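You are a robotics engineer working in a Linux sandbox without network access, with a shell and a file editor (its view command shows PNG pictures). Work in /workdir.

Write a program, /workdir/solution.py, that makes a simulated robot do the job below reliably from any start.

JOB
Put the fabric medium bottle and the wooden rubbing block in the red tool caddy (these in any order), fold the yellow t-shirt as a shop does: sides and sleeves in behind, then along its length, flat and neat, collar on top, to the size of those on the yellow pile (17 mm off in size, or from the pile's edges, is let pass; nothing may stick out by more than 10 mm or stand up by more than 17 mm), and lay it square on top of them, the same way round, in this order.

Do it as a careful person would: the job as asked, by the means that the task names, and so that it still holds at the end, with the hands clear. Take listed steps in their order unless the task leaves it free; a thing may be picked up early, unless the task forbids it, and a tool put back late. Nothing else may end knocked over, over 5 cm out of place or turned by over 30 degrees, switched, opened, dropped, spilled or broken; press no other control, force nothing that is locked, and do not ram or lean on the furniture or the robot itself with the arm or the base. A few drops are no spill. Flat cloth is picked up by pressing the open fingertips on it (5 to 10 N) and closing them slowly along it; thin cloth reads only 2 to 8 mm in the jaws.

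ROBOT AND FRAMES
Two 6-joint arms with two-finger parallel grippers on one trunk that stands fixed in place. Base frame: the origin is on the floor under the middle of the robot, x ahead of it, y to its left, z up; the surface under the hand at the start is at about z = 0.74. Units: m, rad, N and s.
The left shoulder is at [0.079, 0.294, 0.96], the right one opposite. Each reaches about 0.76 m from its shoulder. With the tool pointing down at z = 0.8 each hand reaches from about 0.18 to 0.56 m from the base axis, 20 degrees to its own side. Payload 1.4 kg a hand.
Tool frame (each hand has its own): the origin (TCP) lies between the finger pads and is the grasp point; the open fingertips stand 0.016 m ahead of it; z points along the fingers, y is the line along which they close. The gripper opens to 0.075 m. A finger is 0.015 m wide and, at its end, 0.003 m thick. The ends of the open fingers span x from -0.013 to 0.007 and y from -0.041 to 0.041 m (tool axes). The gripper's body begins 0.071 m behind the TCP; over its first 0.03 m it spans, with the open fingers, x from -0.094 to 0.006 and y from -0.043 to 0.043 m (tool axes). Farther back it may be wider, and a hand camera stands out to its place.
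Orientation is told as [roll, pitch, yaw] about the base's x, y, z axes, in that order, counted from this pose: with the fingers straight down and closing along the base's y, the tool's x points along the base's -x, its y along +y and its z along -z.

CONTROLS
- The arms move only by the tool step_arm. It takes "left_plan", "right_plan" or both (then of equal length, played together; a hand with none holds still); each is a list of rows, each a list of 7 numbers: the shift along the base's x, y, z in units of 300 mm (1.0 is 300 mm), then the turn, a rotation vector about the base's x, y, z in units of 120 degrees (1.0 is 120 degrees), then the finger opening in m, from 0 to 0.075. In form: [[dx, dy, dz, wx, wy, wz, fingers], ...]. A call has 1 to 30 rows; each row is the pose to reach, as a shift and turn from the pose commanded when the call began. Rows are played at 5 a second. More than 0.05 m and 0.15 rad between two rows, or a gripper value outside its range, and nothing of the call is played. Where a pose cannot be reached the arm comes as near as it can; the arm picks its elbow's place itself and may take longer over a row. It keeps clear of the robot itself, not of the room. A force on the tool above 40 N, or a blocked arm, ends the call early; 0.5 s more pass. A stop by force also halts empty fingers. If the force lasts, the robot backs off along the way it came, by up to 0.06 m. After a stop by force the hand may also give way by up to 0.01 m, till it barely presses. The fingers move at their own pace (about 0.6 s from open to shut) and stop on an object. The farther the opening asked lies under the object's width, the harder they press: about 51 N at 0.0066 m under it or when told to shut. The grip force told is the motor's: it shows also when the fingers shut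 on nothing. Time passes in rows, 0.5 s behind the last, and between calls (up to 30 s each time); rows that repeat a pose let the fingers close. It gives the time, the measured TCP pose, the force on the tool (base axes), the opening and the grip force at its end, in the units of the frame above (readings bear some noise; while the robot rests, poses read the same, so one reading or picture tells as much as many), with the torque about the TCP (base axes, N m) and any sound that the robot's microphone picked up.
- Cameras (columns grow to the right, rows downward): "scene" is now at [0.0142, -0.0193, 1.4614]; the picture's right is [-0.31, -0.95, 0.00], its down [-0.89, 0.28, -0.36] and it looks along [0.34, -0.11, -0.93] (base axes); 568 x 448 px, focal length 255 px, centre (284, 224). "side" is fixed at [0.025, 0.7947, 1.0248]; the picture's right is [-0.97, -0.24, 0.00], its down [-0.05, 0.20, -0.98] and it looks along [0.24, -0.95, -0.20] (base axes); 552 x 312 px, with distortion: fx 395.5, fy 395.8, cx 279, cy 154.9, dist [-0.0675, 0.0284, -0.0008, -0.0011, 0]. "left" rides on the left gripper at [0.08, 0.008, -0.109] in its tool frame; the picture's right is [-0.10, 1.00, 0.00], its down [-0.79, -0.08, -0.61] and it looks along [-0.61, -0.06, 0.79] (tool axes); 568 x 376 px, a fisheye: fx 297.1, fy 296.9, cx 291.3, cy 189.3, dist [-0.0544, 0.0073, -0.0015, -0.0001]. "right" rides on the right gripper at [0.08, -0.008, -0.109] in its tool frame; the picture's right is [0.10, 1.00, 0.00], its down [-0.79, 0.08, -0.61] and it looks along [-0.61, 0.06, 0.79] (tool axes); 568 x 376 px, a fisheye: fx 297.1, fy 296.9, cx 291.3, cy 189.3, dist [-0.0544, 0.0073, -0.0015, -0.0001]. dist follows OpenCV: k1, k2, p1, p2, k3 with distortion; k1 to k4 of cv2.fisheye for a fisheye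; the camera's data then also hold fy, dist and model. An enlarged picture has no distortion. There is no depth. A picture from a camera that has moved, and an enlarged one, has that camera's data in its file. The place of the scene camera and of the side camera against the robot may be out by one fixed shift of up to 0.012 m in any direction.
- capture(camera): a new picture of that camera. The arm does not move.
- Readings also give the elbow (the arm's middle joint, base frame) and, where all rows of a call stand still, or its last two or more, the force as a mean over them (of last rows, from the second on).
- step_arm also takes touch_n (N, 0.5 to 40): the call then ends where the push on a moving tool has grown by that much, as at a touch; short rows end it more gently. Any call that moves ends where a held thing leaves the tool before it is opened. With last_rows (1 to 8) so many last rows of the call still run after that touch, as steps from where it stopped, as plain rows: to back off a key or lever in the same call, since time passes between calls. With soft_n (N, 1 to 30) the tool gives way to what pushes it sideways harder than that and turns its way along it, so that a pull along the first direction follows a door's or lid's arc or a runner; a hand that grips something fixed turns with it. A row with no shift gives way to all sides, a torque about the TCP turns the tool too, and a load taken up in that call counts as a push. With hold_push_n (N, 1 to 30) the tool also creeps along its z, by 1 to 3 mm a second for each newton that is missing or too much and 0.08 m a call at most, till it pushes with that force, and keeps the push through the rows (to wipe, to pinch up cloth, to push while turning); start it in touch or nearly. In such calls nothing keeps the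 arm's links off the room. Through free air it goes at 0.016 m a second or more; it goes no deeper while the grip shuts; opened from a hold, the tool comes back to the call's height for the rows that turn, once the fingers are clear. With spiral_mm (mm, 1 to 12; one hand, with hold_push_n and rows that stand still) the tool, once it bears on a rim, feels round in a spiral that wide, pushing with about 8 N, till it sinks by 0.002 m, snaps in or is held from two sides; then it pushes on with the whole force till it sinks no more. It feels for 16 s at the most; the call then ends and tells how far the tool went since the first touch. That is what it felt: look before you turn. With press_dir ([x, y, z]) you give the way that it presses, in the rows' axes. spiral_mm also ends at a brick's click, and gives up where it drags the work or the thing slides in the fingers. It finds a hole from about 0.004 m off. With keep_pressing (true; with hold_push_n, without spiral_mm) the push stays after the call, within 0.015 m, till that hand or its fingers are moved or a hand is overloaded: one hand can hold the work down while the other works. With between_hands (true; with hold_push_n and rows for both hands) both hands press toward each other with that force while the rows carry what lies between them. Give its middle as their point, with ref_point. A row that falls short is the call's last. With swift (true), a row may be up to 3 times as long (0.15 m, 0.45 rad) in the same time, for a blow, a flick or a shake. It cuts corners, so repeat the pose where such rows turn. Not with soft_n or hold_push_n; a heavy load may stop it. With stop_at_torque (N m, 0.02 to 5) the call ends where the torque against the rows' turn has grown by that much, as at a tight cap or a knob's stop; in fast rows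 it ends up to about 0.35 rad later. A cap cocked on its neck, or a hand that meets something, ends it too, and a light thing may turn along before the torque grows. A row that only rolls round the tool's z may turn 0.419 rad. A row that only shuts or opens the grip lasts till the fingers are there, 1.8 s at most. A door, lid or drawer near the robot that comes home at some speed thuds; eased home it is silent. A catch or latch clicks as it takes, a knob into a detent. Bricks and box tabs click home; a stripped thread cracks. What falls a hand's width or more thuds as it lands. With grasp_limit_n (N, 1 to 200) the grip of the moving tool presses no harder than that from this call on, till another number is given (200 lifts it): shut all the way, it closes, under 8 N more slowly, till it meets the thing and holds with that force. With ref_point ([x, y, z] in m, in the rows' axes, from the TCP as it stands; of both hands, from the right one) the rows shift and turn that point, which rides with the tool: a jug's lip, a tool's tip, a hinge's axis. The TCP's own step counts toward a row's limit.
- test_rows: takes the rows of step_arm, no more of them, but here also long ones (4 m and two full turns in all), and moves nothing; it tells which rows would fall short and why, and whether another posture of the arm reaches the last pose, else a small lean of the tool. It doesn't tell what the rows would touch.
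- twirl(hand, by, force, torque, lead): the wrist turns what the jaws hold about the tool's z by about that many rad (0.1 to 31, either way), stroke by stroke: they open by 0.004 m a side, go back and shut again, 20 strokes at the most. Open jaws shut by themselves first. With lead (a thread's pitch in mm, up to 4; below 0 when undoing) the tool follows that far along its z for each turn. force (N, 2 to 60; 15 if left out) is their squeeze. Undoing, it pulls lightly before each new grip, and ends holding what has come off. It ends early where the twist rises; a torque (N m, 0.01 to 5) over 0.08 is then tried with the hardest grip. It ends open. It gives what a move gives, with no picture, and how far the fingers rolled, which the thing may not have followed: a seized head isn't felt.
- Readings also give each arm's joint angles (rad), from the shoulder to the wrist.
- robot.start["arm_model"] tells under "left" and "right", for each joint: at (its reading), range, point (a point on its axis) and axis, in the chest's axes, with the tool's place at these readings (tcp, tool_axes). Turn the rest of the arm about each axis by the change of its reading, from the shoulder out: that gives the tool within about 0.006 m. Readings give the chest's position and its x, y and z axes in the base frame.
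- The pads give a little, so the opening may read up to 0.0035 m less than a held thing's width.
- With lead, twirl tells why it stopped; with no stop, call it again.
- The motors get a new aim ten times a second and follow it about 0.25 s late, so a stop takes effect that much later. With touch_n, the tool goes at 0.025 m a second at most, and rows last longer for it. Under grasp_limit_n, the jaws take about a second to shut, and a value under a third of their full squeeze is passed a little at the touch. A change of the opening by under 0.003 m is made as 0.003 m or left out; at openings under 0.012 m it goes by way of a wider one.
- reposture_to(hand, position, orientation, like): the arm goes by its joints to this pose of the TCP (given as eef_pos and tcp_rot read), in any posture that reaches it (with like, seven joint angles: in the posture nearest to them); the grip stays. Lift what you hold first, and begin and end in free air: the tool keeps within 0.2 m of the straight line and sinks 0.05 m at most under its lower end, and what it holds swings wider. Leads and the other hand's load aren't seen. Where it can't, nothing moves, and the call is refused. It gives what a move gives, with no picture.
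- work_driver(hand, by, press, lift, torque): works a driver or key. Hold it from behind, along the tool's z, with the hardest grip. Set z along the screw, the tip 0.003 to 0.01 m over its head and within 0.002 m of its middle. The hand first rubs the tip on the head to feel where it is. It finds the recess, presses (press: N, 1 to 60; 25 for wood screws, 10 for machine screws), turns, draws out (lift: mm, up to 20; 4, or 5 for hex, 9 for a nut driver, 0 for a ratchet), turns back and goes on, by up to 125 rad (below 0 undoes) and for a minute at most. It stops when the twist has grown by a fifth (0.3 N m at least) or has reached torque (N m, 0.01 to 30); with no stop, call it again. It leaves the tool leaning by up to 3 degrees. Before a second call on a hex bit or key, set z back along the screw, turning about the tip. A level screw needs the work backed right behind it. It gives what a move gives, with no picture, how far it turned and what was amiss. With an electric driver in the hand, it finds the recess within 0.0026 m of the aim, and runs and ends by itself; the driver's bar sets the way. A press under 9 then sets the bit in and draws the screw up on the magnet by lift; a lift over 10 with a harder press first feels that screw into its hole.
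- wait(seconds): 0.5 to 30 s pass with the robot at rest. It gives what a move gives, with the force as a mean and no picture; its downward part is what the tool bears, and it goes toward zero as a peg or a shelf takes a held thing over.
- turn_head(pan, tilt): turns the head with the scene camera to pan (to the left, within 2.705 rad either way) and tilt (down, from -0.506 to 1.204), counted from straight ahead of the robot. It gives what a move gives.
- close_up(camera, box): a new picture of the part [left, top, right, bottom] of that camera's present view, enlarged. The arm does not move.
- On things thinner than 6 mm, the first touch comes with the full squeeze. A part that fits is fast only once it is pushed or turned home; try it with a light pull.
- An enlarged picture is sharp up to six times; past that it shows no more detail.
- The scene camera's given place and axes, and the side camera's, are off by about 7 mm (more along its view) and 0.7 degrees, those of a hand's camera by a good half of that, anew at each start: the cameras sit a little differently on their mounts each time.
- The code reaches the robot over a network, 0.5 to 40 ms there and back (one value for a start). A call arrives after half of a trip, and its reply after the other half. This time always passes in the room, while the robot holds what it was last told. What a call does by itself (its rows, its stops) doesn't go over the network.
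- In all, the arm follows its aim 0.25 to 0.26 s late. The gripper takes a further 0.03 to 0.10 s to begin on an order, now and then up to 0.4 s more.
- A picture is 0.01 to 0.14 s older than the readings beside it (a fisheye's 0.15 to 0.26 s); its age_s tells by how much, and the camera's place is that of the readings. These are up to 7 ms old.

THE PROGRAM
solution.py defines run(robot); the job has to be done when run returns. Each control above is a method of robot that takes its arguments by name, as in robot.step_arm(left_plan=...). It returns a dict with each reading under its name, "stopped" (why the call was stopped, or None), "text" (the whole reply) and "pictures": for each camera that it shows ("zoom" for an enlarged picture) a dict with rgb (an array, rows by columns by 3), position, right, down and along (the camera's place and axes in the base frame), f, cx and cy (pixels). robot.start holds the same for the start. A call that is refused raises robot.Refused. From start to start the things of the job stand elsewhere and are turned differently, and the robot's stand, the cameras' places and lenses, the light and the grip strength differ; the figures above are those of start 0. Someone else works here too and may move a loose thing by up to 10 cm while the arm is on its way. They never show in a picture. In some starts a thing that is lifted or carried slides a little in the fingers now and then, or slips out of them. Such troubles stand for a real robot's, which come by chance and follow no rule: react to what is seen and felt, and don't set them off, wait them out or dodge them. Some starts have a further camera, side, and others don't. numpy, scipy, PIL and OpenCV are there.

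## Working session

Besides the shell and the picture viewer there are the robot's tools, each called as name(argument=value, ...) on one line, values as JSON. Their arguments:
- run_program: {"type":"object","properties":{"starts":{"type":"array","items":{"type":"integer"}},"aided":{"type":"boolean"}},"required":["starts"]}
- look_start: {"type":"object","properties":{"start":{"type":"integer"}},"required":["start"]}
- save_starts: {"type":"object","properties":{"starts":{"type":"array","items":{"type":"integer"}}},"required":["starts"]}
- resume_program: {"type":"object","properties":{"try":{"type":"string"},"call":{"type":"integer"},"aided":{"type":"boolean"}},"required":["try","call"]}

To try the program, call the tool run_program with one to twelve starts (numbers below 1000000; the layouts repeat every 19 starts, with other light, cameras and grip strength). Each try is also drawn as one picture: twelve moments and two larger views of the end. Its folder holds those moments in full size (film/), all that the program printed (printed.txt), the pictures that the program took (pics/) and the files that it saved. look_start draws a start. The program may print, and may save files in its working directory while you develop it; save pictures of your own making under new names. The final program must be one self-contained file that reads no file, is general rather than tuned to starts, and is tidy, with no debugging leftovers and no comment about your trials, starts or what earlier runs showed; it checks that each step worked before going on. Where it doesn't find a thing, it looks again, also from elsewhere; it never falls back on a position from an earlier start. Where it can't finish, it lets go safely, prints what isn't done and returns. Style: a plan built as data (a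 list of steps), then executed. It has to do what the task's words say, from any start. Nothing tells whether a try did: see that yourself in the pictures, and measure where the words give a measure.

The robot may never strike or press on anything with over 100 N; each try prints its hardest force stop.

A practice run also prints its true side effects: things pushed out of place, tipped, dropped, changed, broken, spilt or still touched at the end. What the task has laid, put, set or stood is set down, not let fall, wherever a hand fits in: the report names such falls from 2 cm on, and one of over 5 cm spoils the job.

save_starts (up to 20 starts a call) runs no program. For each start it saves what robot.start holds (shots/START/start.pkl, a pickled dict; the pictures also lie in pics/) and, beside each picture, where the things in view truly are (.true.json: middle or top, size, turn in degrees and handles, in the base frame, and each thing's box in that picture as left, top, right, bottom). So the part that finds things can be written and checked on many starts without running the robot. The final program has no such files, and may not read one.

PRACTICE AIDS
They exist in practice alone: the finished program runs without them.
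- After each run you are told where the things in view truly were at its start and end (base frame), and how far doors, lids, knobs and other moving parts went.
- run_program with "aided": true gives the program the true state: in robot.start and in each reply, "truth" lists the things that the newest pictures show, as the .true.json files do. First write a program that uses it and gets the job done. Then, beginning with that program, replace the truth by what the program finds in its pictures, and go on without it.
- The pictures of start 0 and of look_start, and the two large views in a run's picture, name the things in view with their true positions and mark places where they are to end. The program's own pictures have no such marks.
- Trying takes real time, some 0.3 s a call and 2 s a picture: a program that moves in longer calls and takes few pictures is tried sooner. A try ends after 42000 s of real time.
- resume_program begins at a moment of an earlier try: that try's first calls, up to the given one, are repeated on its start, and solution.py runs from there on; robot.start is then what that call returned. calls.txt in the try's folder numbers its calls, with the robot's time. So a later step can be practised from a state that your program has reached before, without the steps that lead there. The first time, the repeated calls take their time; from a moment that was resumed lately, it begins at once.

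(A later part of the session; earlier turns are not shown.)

```bash
cd /workdir; cat src/a_head.py src/d_arms.py
```

```text
"""Put the bottle and the block in the caddy, fold the t-shirt and lay it on the pile.

The shirt lies face up, so each fold is made by pinching its line at both ends, lifting it until
the part to be hidden hangs free, and laying the line down over that part. The last fold needs
both hands over the pile, so the pile is drawn in for it and slid back to its place afterwards.

Points are in the base frame, in metres; angles are in degrees.
"""
import copy
import itertools
from dataclasses import dataclass, replace

import cv2
import numpy as np
from scipy import ndimage
from scipy.spatial import cKDTree
from scipy.spatial.transform import Rotation

HANDS = ("left", "right")
SIDES = {"left": 1, "right": -1}
UP = np.array([0.0, 0.0, 1.0])
LEVEL = np.diag([1.0, 1.0, 0.0])
CORNERS = np.array([(0.5, 0.5), (0.5, -0.5), (-0.5, -0.5), (-0.5, 0.5)])

TABLE_Z = 0.74
CLOTH_Z = 0.743
PILE_Z = 0.78
TABLE_AREA = (0.15, 0.90, -0.85, 0.45)


class Trouble(Exception):
    """A step did not work and cannot be put right."""


# ---------------------------------------------------------------- geometry

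def unit(angle):
    return np.array([np.cos(np.radians(angle)), np.sin(np.radians(angle))])


def heading(vector):
    return float(np.degrees(np.arctan2(vector[1], vector[0])))


def raised(points, z):
    """Plane points at height z."""
    points = np.asarray(points, float)[..., :2]
    return np.concatenate([points, np.full(points.shape[:-1] + (1,), z)], -1)


def box_round(points, margin):
    """(least x, greatest x, least y, greatest y) round some points."""
    points = np.atleast_2d(points)[:, :2]
    low, high = points.min(0) - margin, points.max(0) + margin
    return low[0], high[0], low[1], high[1]


def grid_over(box, cell):
    return np.stack(np.meshgrid(np.arange(box[0], box[1], cell), np.arange(box[2], box[3], cell), indexing="ij"), -1)


def normed(vectors):
    return vectors / (np.linalg.norm(vectors, axis=-1, keepdims=True) + 1e-12)


def trace(corners, z, step=0.002):
    """An outline along some corners, with the cloth on its left: rows of x, y, z and the way into the cloth."""
    corners = np.asarray(corners)
    points = np.vstack([np.linspace(a, b, 1 + int(np.linalg.norm(b - a) / step), endpoint=False)
                        for a, b in zip(corners, corners[1:])])
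    return np.hstack([raised(points, z), normed(np.gradient(points, axis=0))[:, ::-1] * [-1, 1]])


@dataclass(frozen=True)
class Frame:
    """A place on the table with a direction: u runs along it, v to the left of it."""
    origin: np.ndarray
    angle: float

    @property
    def axes(self):
        return np.array([unit(self.angle), unit(self.angle + 90)])

    def at(self, uv):
        return self.origin + np.asarray(uv, float) @ self.axes

    def local(self, points):
        return (np.asarray(points, float)[..., :2] - self.origin) @ self.axes.T

    def shifted(self, uv):
        return Frame(self.at(uv), self.angle)

    def towards(self, other, part):
        return Frame(self.origin + part * (other.origin - self.origin), self.angle + part * (other.angle - self.angle))

    def outside(self, size, points):
        """How far some points lie outside a rectangle round the origin; below zero if they are inside it."""
        beyond = abs(self.local(points)) - np.divide(size, 2)
        return np.linalg.norm(np.maximum(beyond, 0), axis=-1) + np.minimum(beyond.max(-1), 0)

    def place(self, outline):
        """An outline given in this frame, in the base frame."""
        return np.column_stack([self.at(outline[:, :2]), outline[:, 2], outline[:, 3:] @ self.axes])


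def rectangle(points):
    """The least rectangle round some points: its frame (u along the longer side), length and width."""
    centre, size, angle = cv2.minAreaRect((points * 1000).astype(np.float32))
    if size[0] < size[1]:
        size, angle = size[::-1], angle + 90
    return Frame(np.array(centre) / 1000, (angle + 90) % 180 - 90), size[0] / 1000, size[1] / 1000


# ---------------------------------------------------------------- arms

SHOULDERS = {"left": np.array([0.06, 0.3, 0.96]), "right": np.array([0.06, -0.3, 0.96])}
OTHER = {"left": "right", "right": "left"}
UPPER_ARM, FOREARM, CRANK = 0.264, np.hypot(0.245, 0.06), np.arctan2(0.06, 0.245)
JOINT_LOWS = np.array([-1.536, 0.035, -1.536, 0.035, -2.059]) + 0.05
JOINT_HIGHS = np.array([2.059, 3.054, 1.536, 3.107, 2.059]) - 0.05
LEAST_SLACK = 0.022
FINGERS_DOWN = np.diag([-1.0, 1.0, -1.0])
TCP_TO_TIP = np.array([-0.003, 0.0, 0.016])
# What sticks out of a hand, in tool axes from the fingertips: the wrist, the camera, the racks and
# the heels of the fingers; and the room that each, and last the wrist's motor, needs from things.
HAND_PARTS = np.array([(-0.041, 0, -0.1823), (0.083, 0, -0.125), (-0.04, 0.08, -0.10), (-0.04, -0.08, -0.10),
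                       (-0.091, 0.043, -0.087), (-0.091, -0.043, -0.087)])
PART_ROOM = np.array([0.05, 0.028, 0.02, 0.02, 0.008, 0.008, 0.046])
WRIST_MOTOR = 0.06
# The room that the upper arm, the forearm and the hand's parts need from the other arm.
ARM_ROOM = np.array([0.085] * 4 + [0.065] + [0.075] * 5 + [0.05] + [0.075, 0.025, 0.02, 0.02, 0.012, 0.012, 0.02])
ARM_MARGINS = (0.024, 0.034, 0.045, 0.008)
# Boxes as (least corner, greatest corner).
TABLE = (-1, -2, 0), (2, 2, TABLE_Z + 0.008)
PLATFORM = (-1, -0.46, 0), (0.178, 0.46, 0.842)
ROW_SHIFT, ROW_TURN = 0.043, 0.14
# How far an arm may lie from its readings, as a shift and an angle for each joint, and how much of that is play.
ARM_ERRORS = np.array([0.012, 0.01, 0.008, *np.radians([0.7, 0.4, 0.9, 3.0, 2.0, 1.5])])
ARM_PLAY = np.array([0.0015, 0.0015, 0.001, *np.radians([0.1, 0.1, 0.1, 0.5, 0.45, 0.4])])
DOWNWARD = {"press_dir": [0, 0, -1]}


def lean_changes(most_yaw, most_roll):
    """Changes of (yaw, pitch, roll), the least disturbing first."""
    changes = np.stack(np.meshgrid(np.arange(-most_yaw, most_yaw + 1, 6), np.arange(-60, 61, 2),
                                   np.arange(-most_roll, most_roll + 1, 3)), -1).reshape(-1, 3)
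    return changes[np.argsort(np.square(changes * [1.5, 1, 1]).sum(1), kind="stable")]


ANY_CHANGES, PINCH_CHANGES = lean_changes(12, 63), lean_changes(48, 0)


def attitude(lean):
    """Tool axes for (yaw, pitch, roll). Pitch swings the fingertips ahead, roll swings them to the left."""
    yaw, pitch, roll = np.moveaxis(np.asarray(lean, float), -1, 0)
    return Rotation.from_euler("ZXY", np.stack([yaw, roll, -pitch], -1), degrees=True).as_matrix() @ FINGERS_DOWN


@dataclass(frozen=True)
class Pose:
    """Where the fingertips are, how the hand leans and how far it is open."""
    tip: np.ndarray
    lean: np.ndarray
    opening: float

    @property
    def tcp(self):
        return self.tip - attitude(self.lean) @ TCP_TO_TIP

    def shifted(self, shift):
        return replace(self, tip=self.tip + shift)

    def opened(self, opening):
        return replace(self, opening=opening)

    def towards(self, other, part):
        return Pose(self.tip + part * (other.tip - self.tip),
                    np.add(self.lean, part * np.subtract(other.lean, self.lean)), other.opening)

    def row_to(self, other):
        turn = Rotation.from_matrix(attitude(other.lean) @ attitude(self.lean).T).as_rotvec()
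        return [*(other.tcp - self.tcp) / 0.3, *turn / np.radians(120), other.opening]


PARKED = {"left": Pose(np.array([0.38, 0.42, 1.12]), (15, 60, 0), 0.045),
          "right": Pose(np.array([0.42, -0.42, 1.28]), (-15, 80, 0), 0.045)}


def arm_shape(hand, tip, axes):
    """For each set of tool axes: points along the arm, and how much more it could stretch (0 past a joint's end)."""
    parts = tip + HAND_PARTS @ axes.transpose(0, 2, 1)
    wrist = parts[:, 0] - SHOULDERS[hand]
    azimuth = np.arctan2(wrist[:, 1], wrist[:, 0])
    turned = Rotation.from_euler("z", -azimuth[:, None]).as_matrix() @ axes @ FINGERS_DOWN
    pitch = np.arctan2(turned[:, 0, 2], turned[:, 2, 2])
    # Places in the arm's plane are complex numbers: up + outward * 1j.
    far = wrist[:, 2] + 1j * (np.hypot(wrist[:, 0], wrist[:, 1]) - 0.02) + 0.074 * np.exp(1j * pitch)
    bend = np.arccos(np.clip((abs(far) ** 2 - UPPER_ARM ** 2 - FOREARM ** 2) / (2 * UPPER_ARM * FOREARM), -1, 1))
    shoulder = np.angle(far) - np.angle(UPPER_ARM + FOREARM * np.exp(1j * bend))
    joints = np.stack([shoulder, bend + CRANK, pitch + np.pi - shoulder - bend - CRANK,
                       np.arccos(np.clip(turned[:, 1, 2], -1, 1)), np.arctan2(turned[:, 1, 0], turned[:, 1, 1])], 1)
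    chain = np.hstack([np.outer(np.exp(1j * shoulder), np.linspace(0.05, UPPER_ARM, 5)),
                       far[:, None] - np.outer(np.exp(1j * (shoulder + bend + CRANK)), np.linspace(0.245, 0, 6)),
                       (far - (0.074 - 1j * WRIST_MOTOR) * np.exp(1j * pitch))[:, None]])
    outward, azimuth = chain.imag + 0.02, azimuth[:, None]
    links = SHOULDERS[hand] + np.stack([outward * np.cos(azimuth), outward * np.sin(azimuth), chain.real], -1)
    within = ((joints > JOINT_LOWS) & (joints < JOINT_HIGHS)).all(1)
    return np.concatenate([links[:, :-1], parts, links[:, -1:]], 1), (UPPER_ARM + FOREARM - abs(far)) * within


def leverage(hand, pose):
    """How the fingertips shift and turn with a shift of the whole arm and with an error in each of its six joints."""
    axes, shoulder = attitude([pose.lean]), SHOULDERS[hand]
    elbow, forearm, wrist = arm_shape(hand, pose.tip, axes)[0][0, [4, 10, 11]]
    across = normed(np.cross(UP, wrist - shoulder))
    joints = np.array([UP, across, across, across, normed(np.cross(across, wrist - forearm)), axes[0, :, 2]])
    levers = pose.tip - np.array([shoulder, shoulder, elbow, forearm, wrist, wrist])
    return np.hstack([np.eye(6, 3), np.hstack([np.cross(joints, levers), joints]).T])


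def spaced(at, ends, pace):
    """Evenly spaced rows ({hand: pose}) from one row to another."""
    need = 0.0
    for hand, end in ends.items():
        yaw, pitch, roll = np.radians(np.abs(np.subtract(end.lean, at[hand].lean)))
        need = max(need, np.linalg.norm(end.tip - at[hand].tip) / pace, np.hypot(yaw + pitch, roll) / ROW_TURN)
    count = max(1, int(np.ceil(need - 1e-6)))
    return [{hand: at[hand].towards(end, k / count) for hand, end in ends.items()} for k in range(1, count + 1)]


def filled(start, rows, pace):
    """Some rows with as many more between them as a pace needs."""
    return [row for at, ends in zip([start] + rows, rows) for row in spaced(at, ends, pace)]


class Arms:
    """Moves the hands. Places are as the scene camera sees them; `errors` are what the arms' readings miss of that."""

    def __init__(self, robot):
        self.robot = robot
        self.reading = robot.start
        self.obstacles = {"table": TABLE, "platform": PLATFORM}
        self.errors = {hand: np.zeros(9) for hand in HANDS}
        self.doubts = {hand: np.diag(ARM_ERRORS) ** 2 for hand in HANDS}
        self.aim = {hand: self.measured(hand) for hand in HANDS}

    def width(self, hand):
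        return self.reading[hand + "_width"]

    def offset(self, hand, pose):
        """How far the fingertips truly lie from where they are read, in some pose."""
        return leverage(hand, pose)[:3] @ self.errors[hand]

    def as_read(self, hand, pose):
        return pose.shifted(-self.offset(hand, pose))

    def read(self, hand):
        turn = Rotation.from_euler("xyz", self.reading[hand + "_tcp_rot"])
        yaw, roll, pitch = turn.as_euler("ZXY", degrees=True)
        tip = self.reading[hand + "_eef_pos"] + turn.apply(FINGERS_DOWN @ TCP_TO_TIP)
        return Pose(tip, np.array([yaw, -pitch, roll]), min(self.width(hand), 0.075))

    def measured(self, hand):
        pose = self.read(hand)
        return pose.shifted(self.offset(hand, pose))

    def levelled(self, hand, pose):
        """The pose, rolled against the hand's present error, so that both fingertips are truly as high."""
        twist = np.degrees(leverage(hand, pose)[3:5] @ self.errors[hand])
        error = self.measured(hand).lean[2] - self.aim[hand].lean[2] + twist @ unit(pose.lean[0])
        pose = replace(pose, lean=pose.lean - np.clip([0, 0, error], -7, 7))
        return self.posture(hand, pose, PINCH_CHANGES[:100], slack=0.004) or pose

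    def set_errors(self, hand, errors):
        self.aim[hand] = self.aim[hand].shifted(leverage(hand, self.aim[hand])[:3] @ (errors - self.errors[hand]))
        self.errors[hand] = errors

    def correct(self, hand, shift):
        """Notes that the whole arm lies so much farther on than was thought."""
        self.set_errors(hand, self.errors[hand] + np.pad(shift, (0, 6)))

    def calibrate(self, hand, view, outline):
        """Weighs what a hand's camera shows of an outline against what is known of the arm (a Kalman step).

        Returns the view from where the camera truly is, as far as that is known.
        """
        pose = self.read(hand)
        levers, doubt = leverage(hand, pose), self.doubts[hand] + np.diag(ARM_PLAY) ** 2
        expected, spread = levers @ self.errors[hand], levers @ doubt @ levers.T
        view, tip = view.moved(expected, pose.tip), pose.tip + expected[:3]
        fit = register(view, outline, tip, spread, noise=5.0)
        if fit.matched < 160 or np.linalg.norm(fit.motion[:3]) > 0.04:
            return view
        gain = doubt @ levers.T
        self.set_errors(hand, self.errors[hand] + gain @ np.linalg.solve(spread, fit.motion))
        self.doubts[hand] = doubt - gain @ np.linalg.solve(np.eye(6) + fit.knowledge @ spread, fit.knowledge) @ gain.T
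        return view.moved(fit.motion, tip)

    def allows(self, hand, tip, leans, other=None, margin=0.005, slack=LEAST_SLACK):
        """For each lean, whether the hand can be at tip with it, clear of things and of the other hand's pose."""
        leans = np.atleast_2d(leans)
        offset = self.offset(hand, Pose(tip, leans[0], 0.0))
        points, spare = arm_shape(hand, tip - offset, attitude(leans))
        free = spare > slack
        parts = points[:, -len(PART_ROOM):]
        for low, high in [PLATFORM, *(np.subtract(box, offset) for box in self.obstacles.values())]:
            free &= (np.linalg.norm(parts - np.clip(parts, low, high), axis=2) > PART_ROOM).all(1)
        if other is not None:
            others = arm_shape(OTHER[hand], self.as_read(OTHER[hand], other).tip, attitude([other.lean]))[0][0]
            gaps = np.linalg.norm(points[free][:, :, None] - others, axis=3) - ARM_ROOM - ARM_ROOM[:, None]
            free[free] = (gaps > margin).all((1, 2))
        return free

    def posture(self, hand, pose, changes=ANY_CHANGES, rolls=(0,), **limits):
        """The pose, leaning as little otherwise as the arm needs to take it with any of some rolls; None if no lean will do."""
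        for some in np.split(changes, [1, 100, 500, 1500, 3000, 6000]):
            if len(some):
                free = np.all([self.allows(hand, pose.tip, pose.lean + some + (0, 0, roll), **limits) for roll in rolls], 0)
                if free.any():
                    return replace(pose, lean=pose.lean + some[free.argmax()])
        return None

    def move(self, ways, pace=ROW_SHIFT):
        """Takes each hand through its list of poses, leaning as it has to. Returns False if they are stopped."""
        wanted = filled(self.aim, [dict(zip(ways, leg)) for leg in zip(*ways.values())], pace)
        for margin in ARM_MARGINS:
            rows = [self.leaning(row, margin) for row in wanted]
            samples = [rows[k] for k in np.linspace(0, len(rows) - 1, min(len(rows), 30)).round().astype(int)]
            if "fall short" in self.robot.test_rows(**self._plans(samples))["text"]:
                continue
            if self.play(rows) or self.reading["stopped"]:
                return self.reading["stopped"] is None
            gaps = [sum(np.linalg.norm(row[hand].tip - self.aim[hand].tip) for hand in row) for row in wanted]
            wanted = wanted[np.argmin(gaps):]
        raise Trouble("an arm finds no clear way")

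    def leaning(self, row, margin=ARM_MARGINS[0]):
        """The row, with leans that the arms can take. Where both hands move, the left one makes room for the right one."""
        row = dict(row)
        for hand in sorted(row, reverse=True):
            other = None if hand == "right" and "left" in row else {**self.aim, **row}[OTHER[hand]]
            for room, slack in ((margin, LEAST_SLACK), (margin / 2, LEAST_SLACK), (0.0, 0.015), (-0.01, 0.008)):
                pose = self.posture(hand, row[hand], other=other, margin=room, slack=slack)
                if pose:
                    row[hand] = pose
                    break
        return row

    def _plans(self, rows):
        starts = {hand: self.as_read(hand, self.aim[hand]) for hand in rows[0]}
        return {hand + "_plan": [start.row_to(self.as_read(hand, row[hand])) for row in rows] for hand, start in starts.items()}

    def play(self, rows, pace=ROW_SHIFT, **options):
        """Plays rows ({hand: pose}) as they are. Returns whether they ran to their end."""
        rows = filled(self.aim, rows, pace)
        for part in np.array_split(np.array(rows), -(-len(rows) // 30)):
            self.reading = self.robot.step_arm(**self._plans(part), **options)
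            ended = self.reading["stopped"] is None and "out of reach" not in self.reading["text"]
            for hand, pose in part[-1].items():
                self.aim[hand] = pose if ended else self.measured(hand).opened(pose.opening)
                if "hold_push_n" in options:
                    sink = self.measured(hand).tip[2] - 0.006 - self.aim[hand].tip[2]
                    self.aim[hand] = self.aim[hand].shifted(sink * UP)
            if not ended:
                return False
        return True

    def settle(self, goals, keep=np.eye(3)):
        """Takes up most of the lag of the soft joints. `keep` projects out directions that must not be forced."""
        misses = {hand: keep @ (goal.tip - self.measured(hand).tip) for hand, goal in goals.items()}
        row = {hand: self.aim[hand].shifted(np.clip(0.7 * miss, -0.012, 0.012))
               for hand, miss in misses.items() if np.linalg.norm(miss) > 0.0035}
        if row:
            self.play([row])

    def grip(self, hands, opening, **options):
        return self.play([{hand: self.aim[hand].opened(opening) for hand in hands}], **options)

    def lower(self, hands, z, force, near=0.018):
        """Lowers the hands toward a height until they are borne.

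        The joints' friction reads as force too, so a stop counts only near that height or once they get no farther.
        """
        for _ in range(6):
            before = np.array([self.measured(hand).tip[2] for hand in hands])
            ended = self.play([{hand: replace(self.aim[hand], tip=raised(self.aim[hand].tip, z)) for hand in hands}],
                              pace=0.008, touch_n=force)
            heights = np.array([self.measured(hand).tip[2] for hand in hands])
            if ended or heights.min() < z + near or (before - heights).min() < 0.003:
                return

    def touch_down(self, hands, force):
        """Lets the hands creep down until they press with the force. Returns whether all of them do."""
        for _ in range(9):
            heights = {hand: self.measured(hand).tip[2] for hand in hands}
            self.play([{hand: self.aim[hand] for hand in hands}] * 3, hold_push_n=force, **DOWNWARD)
            hands = [hand for hand, z in heights.items()
                     if self.reading[hand + "_wrist_force"][2] < force + 8 * (z - self.measured(hand).tip[2] > 0.0015)]
            if not hands:
                break
        return not hands

    def park(self, hands=HANDS, rise=0.05):
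        """Takes the hands out of the scene camera's way, where the commanded poses are set anew."""
        self.move({hand: [self.aim[hand].shifted(rise * UP), PARKED[hand]] for hand in hands})
        for hand in hands:
            turn = Rotation.from_matrix(attitude(self.aim[hand].lean) @ FINGERS_DOWN)
            self.reading = self.robot.reposture_to(
                hand=hand, position=self.as_read(hand, self.aim[hand]).tcp.tolist(),
                orientation=turn.as_euler("xyz").tolist(), like=list(self.reading[hand + "_joint angles"]))
```

```bash
cd /workdir; cat src/e_job.py src/g_run.py
```

```text
# ---------------------------------------------------------------- the job

class Job:
    """The robot, and what is known of the table."""

    def __init__(self, robot):
        self.robot = robot
        self.arms = Arms(robot)
        self.overview = None
        self.scene_error = np.zeros(6)
        self.camera_shifts = {hand: [] for hand in HANDS}
        self.table_edge = None
        self.shirt = None
        self.marks = None
        self.packet_length = None
        self.packet_edges = None
        self.pile = None
        self.pile_top = None
        self.pile_home = None
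        self.caddy = None
        self.things = {}

    def scene_view(self, picture):
        view = View(picture)
        return view.moved(self.scene_error, view.position)

    def look_round(self):
        self.overview = self.scene_view(self.robot.capture(camera="scene")["pictures"]["scene"])
        return self.overview

    def look(self, box):
        """An enlarged scene picture of a box on the table."""
        corners = [(x, y, z) for x in box[:2] for y in box[2:] for z in (TABLE_Z, TABLE_Z + 0.1)]
        pixels = np.clip(self.overview.project(corners), 0, self.overview.light.shape[::-1]).astype(int)
        reply = self.robot.close_up(camera="scene", box=[*pixels.min(0).tolist(), *pixels.max(0).tolist()])
        return self.scene_view(reply["pictures"]["zoom"])

    def sight(self, hand, outline):
        """Learns where a hand truly is from how its camera sees a known outline. Returns its view."""
        view, pose = View(self.robot.capture(camera=hand)["pictures"][hand]), self.arms.read(hand)
        axes, shifts = attitude(pose.lean), self.camera_shifts[hand]
        if pose.opening > 0.04 and self.arms.aim[hand].opening > 0.04 and pose.tip[2] > CLOTH_Z + 0.04:
            fingertips = pose.tip + [(0.01, side * (pose.opening / 2 + 0.0015), 0) for side in (1, -1)] @ axes.T
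            shift = camera_shift(view, fingertips)
            shifts += [] if shift is None else [shift @ axes]
        view.position = view.position + axes @ np.median(shifts or [np.zeros(3)], 0)
        return self.arms.calibrate(hand, view, outline)

    def approach(self, goals):
        """Brings the hands in from above and from the left, which takes up the play in the joints alike each time."""
        self.arms.move({hand: [goal.shifted(raised(0.028 * unit(heading(goal.tip - SHOULDERS[hand]) + 90), 0.02)), goal]
                        for hand, goal in goals.items()})

    def home_in(self, goals, outline):
        """Brings the hands to their goals, looks, and returns how far each trails its command."""
        self.approach(goals)
        for hand in goals:
            self.sight(hand, outline)
        return {hand: self.arms.measured(hand).tip - self.arms.aim[hand].tip for hand in goals}

    def avoid(self, name, points, top):
        box = box_round(points, 0.0)
        self.arms.obstacles[name] = ((box[0], box[2], 0.0), (box[1], box[3], top))

    def set_pile(self, frame, top):
        self.pile, self.pile_top = frame, top
        self.avoid("pile", frame.at(CORNERS * [FOLDED_LENGTH, FOLDED_WIDTH]), top)


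def shirt_box(frame):
    return box_round(frame.place(SHIRT_OUTLINE), 0.03)


def see_print(job, near, z):
    """Looks for the print on top of the pile, first near a point, then all over the table. Also returns the view."""
    for _ in range(3):
        box = box_round(near, 0.19)
        view = job.look(box)
        for oval in find_prints(view, box, z):
            if not is_shirts_print(job, oval) and np.linalg.norm(oval.origin - near) < 0.12:
                return oval, view
        ovals = find_prints(job.look(TABLE_AREA), TABLE_AREA, z)
        near = next((oval.at(-PRINT_ON_PILE) for oval in ovals if not is_shirts_print(job, oval)), near)
    raise Trouble("the pile is not in view")


def is_shirts_print(job, oval):
    return job.shirt and np.linalg.norm(job.shirt.local(oval.origin) - [PRINT_ON_SHIRT, PRINT_FROM_COLLAR], axis=1).min() < 0.08


def see_pile(job, near):
    """The frame of the top shirt of the pile: the origin in its middle, u toward the collar."""
    oval, view = see_print(job, near, PILE_Z)
    guess = oval.shifted(-PRINT_ON_PILE)
    return (fit_outline(view, guess, PILE_OUTLINE) or [guess])[0]


def survey(job):
    """Finds the shirt, the pile and the table's edge, and brings the cameras and the hands to agree."""
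    arms = job.arms
    arms.park(rise=0.0)
    for pan, tilt in ((-0.15, 1.0), (-0.3, 1.1), (0.0, 0.9)):
        job.robot.turn_head(pan=pan, tilt=tilt)
        guess = guess_shirt(job.look_round())
        view = guess and job.look(shirt_box(guess))
        fit = guess and fit_outline(view, guess, SHIRT_OUTLINE, tilt=0.02)
        if fit:
            break
    else:
        raise Trouble("no flat t-shirt in view")
    shirt, job.scene_error = fit
    outline = chart(view.moved(job.scene_error, view.position), shirt_box(shirt), CLOTH_Z)
    arms.move({"left": [Pose(raised(shirt.at((0.1, 0.15)), 0.88), (-30, 0, 0), 0.045)],
               "right": [Pose(raised(shirt.at((0.28, -0.13)), 0.88), (0, 20, 0), 0.045)]})
    for hand in HANDS:
        job.sight(hand, outline)
    common = np.mean([arms.offset(hand, arms.aim[hand]) for hand in HANDS], 0) @ LEVEL
    job.scene_error[:3] -= common
    job.shirt = Frame(shirt.origin - common[:2], shirt.angle)
    for hand in HANDS:
        arms.correct(hand, -common)
    arms.park(rise=0.0)

    view = job.look_round()
    green = view.patches(view.colour("table"), TABLE_AREA, [TABLE_Z], 0.01, cell=0.002)[0]
    job.table_edge = np.percentile(green[:, 0], 0.2)
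    arms.obstacles["wall"] = ((-1, -2, 0), (2, green[:, 1].min() + 0.008, 2))
    others = [patch.mean(0) for patch in cloth_patches(view, TABLE_AREA, [PILE_Z], 0.02, cell=0.003)
              if np.linalg.norm(patch.mean(0) - job.shirt.at(SHIRT_MIDDLE)) > 0.2]
    job.pile_home = see_pile(job, (others or [job.shirt.origin])[0])
    job.set_pile(job.pile_home, PILE_Z)


# ---------------------------------------------------------------- the caddy

@dataclass(frozen=True)
class Thing:
    """Something to be put away. `place` and `set_yaws` are in the caddy's frame."""
    name: str
    find: object
    size: tuple
    height: float
    grip_height: float
    opening: float
    place: tuple
    set_yaws: tuple


BOTTLE = Thing("bottle", find_bottle, (0.04, 0.04), 0.1, 0.046, 0.075, (-0.05, 0.008), (-10, -30, 10))
BLOCK = Thing("block", find_block, (0.07, 0.042), 0.034, 0.026, 0.064, (0.032, -0.003), (12, 24, 36))
CARRY_HEIGHT, CADDY_FLOOR = 0.072, 0.004
CADDY_VIEWPOINT = (-0.05, -0.15)


def in_caddy(job, frame):
    return job.caddy.outside(CADDY_SIZE, frame.origin) < -0.015


def look_for(job, thing):
    """Looks for a thing and the caddy, first where they are kept, then all over the table."""
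    middle = job.shirt.at(SHIRT_MIDDLE)
    for box in ((job.table_edge - 0.01, middle[0] + 0.17, middle[1] + 0.08, middle[1] + 0.52),
                (job.table_edge - 0.01, middle[0] + 0.35, middle[1] - 0.3, middle[1] + 0.6)):
        view = job.look(box)
        job.caddy = find_caddy(view, box) or job.caddy
        job.things = {other: other.find(view, box) for other in (BOTTLE, BLOCK)}
        if job.things[thing] and job.caddy:
            job.avoid("caddy", job.caddy.at(CORNERS * CADDY_SIZE), TABLE_Z + CADDY_HEIGHT)
            return job.things[thing]
    return None


def finger_room(job, thing, grip):
    """The least gap from the open fingers, set round `grip`, to the caddy's walls, the robot and the other thing."""
    fingers = grip.at([(0, side * (thing.opening / 2 + 0.003)) for side in (1, -1)])
    others = [frame.outside(other.size, fingers) for other, frame in job.things.items() if frame and other is not thing]
    return np.min([abs(job.caddy.outside(CADDY_SIZE, fingers)), fingers[:, 0] - PLATFORM[1][0] - 0.01, *others])


def roomiest(job, thing, grip):
    """The grip, shifted sideways so that a finger beside a neighbour goes down the middle of the gap."""
    play = (thing.opening - thing.size[1]) / 2
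    return grip.shifted((0, max(np.linspace(-0.005, 0.005, 11), key=lambda aside: min(
        finger_room(job, thing, grip.shifted((0, aside))), play - abs(aside)))))


def hold_pose(thing, point, floor, lean):
    return Pose(raised(point, TABLE_Z + floor + thing.grip_height) + attitude(lean) @ TCP_TO_TIP, lean, thing.opening)


def grips(job, thing, frame):
    """The left hand's poses for taking a thing and for setting it in the caddy, with one pitch for both; or None."""
    azimuth, floor = heading(frame.origin - SHOULDERS["left"][:2]), CADDY_FLOOR * in_caddy(job, frame)
    if thing is BOTTLE:
        yaws = sorted(0.7 * azimuth + np.array(sorted(range(-80, 81, 10), key=abs)),
                      key=lambda yaw: -min(finger_room(job, thing, Frame(frame.origin, yaw)), 0.025))
    else:
        yaws = [(frame.angle - azimuth + 70) % 180 + azimuth - 70]
    for roll, yaw, pitch, set_yaw in itertools.product((0, -10, 10, -20, 20), yaws, sorted(range(-36, 40, 2), key=abs), thing.set_yaws):
        poses = (hold_pose(thing, roomiest(job, thing, Frame(frame.origin, yaw)).origin, floor, (yaw, pitch, roll)),
                 hold_pose(thing, job.caddy.at(thing.place), CADDY_FLOOR, (job.caddy.angle + set_yaw, pitch, 0)))
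        if all(job.arms.allows("left", pose.tip, pose.lean)[0] for pose in poses):
            return poses
    return None


def left_hand_view(job):
    return job.sight("left", job.shirt.place(SHIRT_OUTLINE))


def hover_over(job, thing, frame):
    """Brings the left hand close over a thing, following it with its camera. Returns the grips for it, or None."""
    arms, top = job.arms, TABLE_Z + thing.height
    poses, near = grips(job, thing, frame), False
    for _ in range(4):
        if poses is None:
            break
        arms.move({"left": [replace(poses[0], tip=raised(poses[0].tip, top + 0.022 if near else max(top + 0.03, 0.825)))]})
        view = left_hand_view(job)
        if not in_caddy(job, frame):
            frame = thing.find(view, box_round(frame.origin, 0.15)) or near and frame
        poses = grips(job, thing, frame) if frame else None
        was_near, near = near, poses and np.linalg.norm(LEVEL @ (poses[0].tip - arms.measured("left").tip)) < 0.03
        if was_near and near:
            return poses
    return None


def holds(job, thing):
    return abs(job.arms.width("left") - thing.size[1]) < 0.011


def pick_up(job, thing, take):
    """Lowers the open fingers round a thing, a little to one side if a finger lands on something, and lifts it."""
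    arms = job.arms
    arms.move({"left": [replace(take, tip=raised(take.tip, arms.aim["left"].tip[2]))]}, 0.03)
    for aside in (0.0, -0.004, 0.004, -0.008):
        above = take.shifted(raised(aside * unit(take.lean[0] + 90), thing.height - thing.grip_height + 0.034))
        arms.move({"left": [above]}, 0.03)
        for _ in range(2):
            arms.settle({"left": above}, keep=LEVEL)
        arms.lower(["left"], take.tip[2] + arms.aim["left"].tip[2] - arms.measured("left").tip[2], 12, near=0.006)
        if arms.measured("left").tip[2] < take.tip[2] + 0.009:
            arms.grip(["left"], 0.0, grasp_limit_n=35)
            return holds(job, thing) and arms.move({"left": [take.shifted(CARRY_HEIGHT * UP).opened(0.0)]}, 0.03)
        arms.play([{"left": arms.aim["left"].shifted(0.02 * UP)}])
    return False


def set_in_caddy(job, thing, put):
    """Looks at the caddy from beside it, then lowers what the left hand holds onto its floor."""
    arms = job.arms
    above = put.shifted(CARRY_HEIGHT * UP).opened(0.0)
    if not arms.move({"left": [replace(above, tip=raised(job.caddy.at(CADDY_VIEWPOINT), above.tip[2]))]}, 0.03):
        return
    seen = find_caddy(left_hand_view(job), box_round(job.caddy.origin, 0.25))
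    caddy = seen if seen and np.linalg.norm(seen.origin - job.caddy.origin) > 0.04 else job.caddy
    above = above.shifted(raised(caddy.at(thing.place) - job.caddy.at(thing.place), 0.0))
    if not arms.move({"left": [above.shifted(raised(-0.1 * caddy.axes[1], 0.0)), above]}, 0.03):
        return
    for _ in range(2):
        arms.settle({"left": above})
        arms.lower(["left"], arms.aim["left"].tip[2] - CARRY_HEIGHT - 0.012, 6)
        if arms.measured("left").tip[2] < put.tip[2] + 0.024 or not holds(job, thing):
            return
        inward = caddy.at(np.multiply(thing.place, (0.6, 0))) - caddy.at(thing.place)
        arms.play([{"left": above}, {"left": (above := above.shifted(raised(inward, 0.0)))}], pace=0.03)


def set_down_and_clear(job, hand, thing):
    """Lowers whatever the hand still holds until it is borne, opens the fingers and parks the hand."""
    arms = job.arms
    lowest = TABLE_Z + thing.grip_height - 0.024
    if holds(job, thing) and arms.measured(hand).tip[2] > lowest + 0.036:
        arms.lower([hand], lowest, 6, near=0.036)
    arms.grip([hand], max(0.056, arms.aim[hand].opening), grasp_limit_n=200)
    arms.park([hand], rise=max(0.88 - arms.aim[hand].tip[2], 0.0))


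def put_in_caddy(job, thing):
    """Sets a thing in the caddy. One that slips out of the fingers is picked up again, even if it fell in."""
    slipped = False
    for _ in range(7):
        frame = look_for(job, thing)
        if frame is None:
            continue
        if in_caddy(job, frame) and not slipped:
            job.avoid(thing.name, frame.at(CORNERS * 0.024), TABLE_Z + thing.height + CADDY_FLOOR)
            return
        poses, slipped = hover_over(job, thing, frame), False
        if poses and pick_up(job, thing, poses[0]):
            set_in_caddy(job, thing, poses[1])
            slipped = not holds(job, thing)
        set_down_and_clear(job, "left", thing)
    raise Trouble(f"the {thing.name} is not in the caddy")

# ---------------------------------------------------------------- the plan

def let_go_safely(job):
    """Lowers whatever the hands hold until it is borne, opens them and takes them clear."""
    arms = job.arms
    shut = [hand for hand in HANDS if arms.aim[hand].opening == 0]
    if shut:
        arms.lower(shut, CLOTH_Z + 0.015, 8)
        arms.grip(shut, 0.06)
    arms.park()


PLAN = [
    ("look over the table", survey),
    ("put the bottle in the caddy", put_in_caddy, BOTTLE),
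    ("put the block in the caddy", put_in_caddy, BLOCK),
    ("take the shirt by the hem", take_hem),
    ("take the shirt by the shoulder", take_shoulder),
    ("fold the sides and sleeves in behind", fold_sides),
    ("fold the shirt along its length", fold_length),
    ("slide the shirt outward", push_shirt_out),
    ("draw the pile within reach of both hands", fetch_pile),
    ("lay the shirt on the pile", lay_on_pile),
    ("square the shirt with the pile", square_sides),
    ("slide the pile back to its place", return_pile),
]
TIDYING_UP = [("let go safely", let_go_safely), PLAN[-1]]


def carry_out(job, steps):
    """Does steps in order until one fails. Returns the names of those that are not done."""
    for number, (name, action, *arguments) in enumerate(steps):
        try:
            action(job, *arguments)
        except Exception as trouble:
            print(f"Could not {name}: {trouble}.")
            return [step[0] for step in steps[number:]]
    return []


def run(robot):
    job = Job(robot)
    undone = carry_out(job, PLAN)
    if undone and not carry_out(job, TIDYING_UP):
        undone = undone[:-1]
    print(f"Not done: {'; '.join(undone)}." if undone else "Done.")
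```

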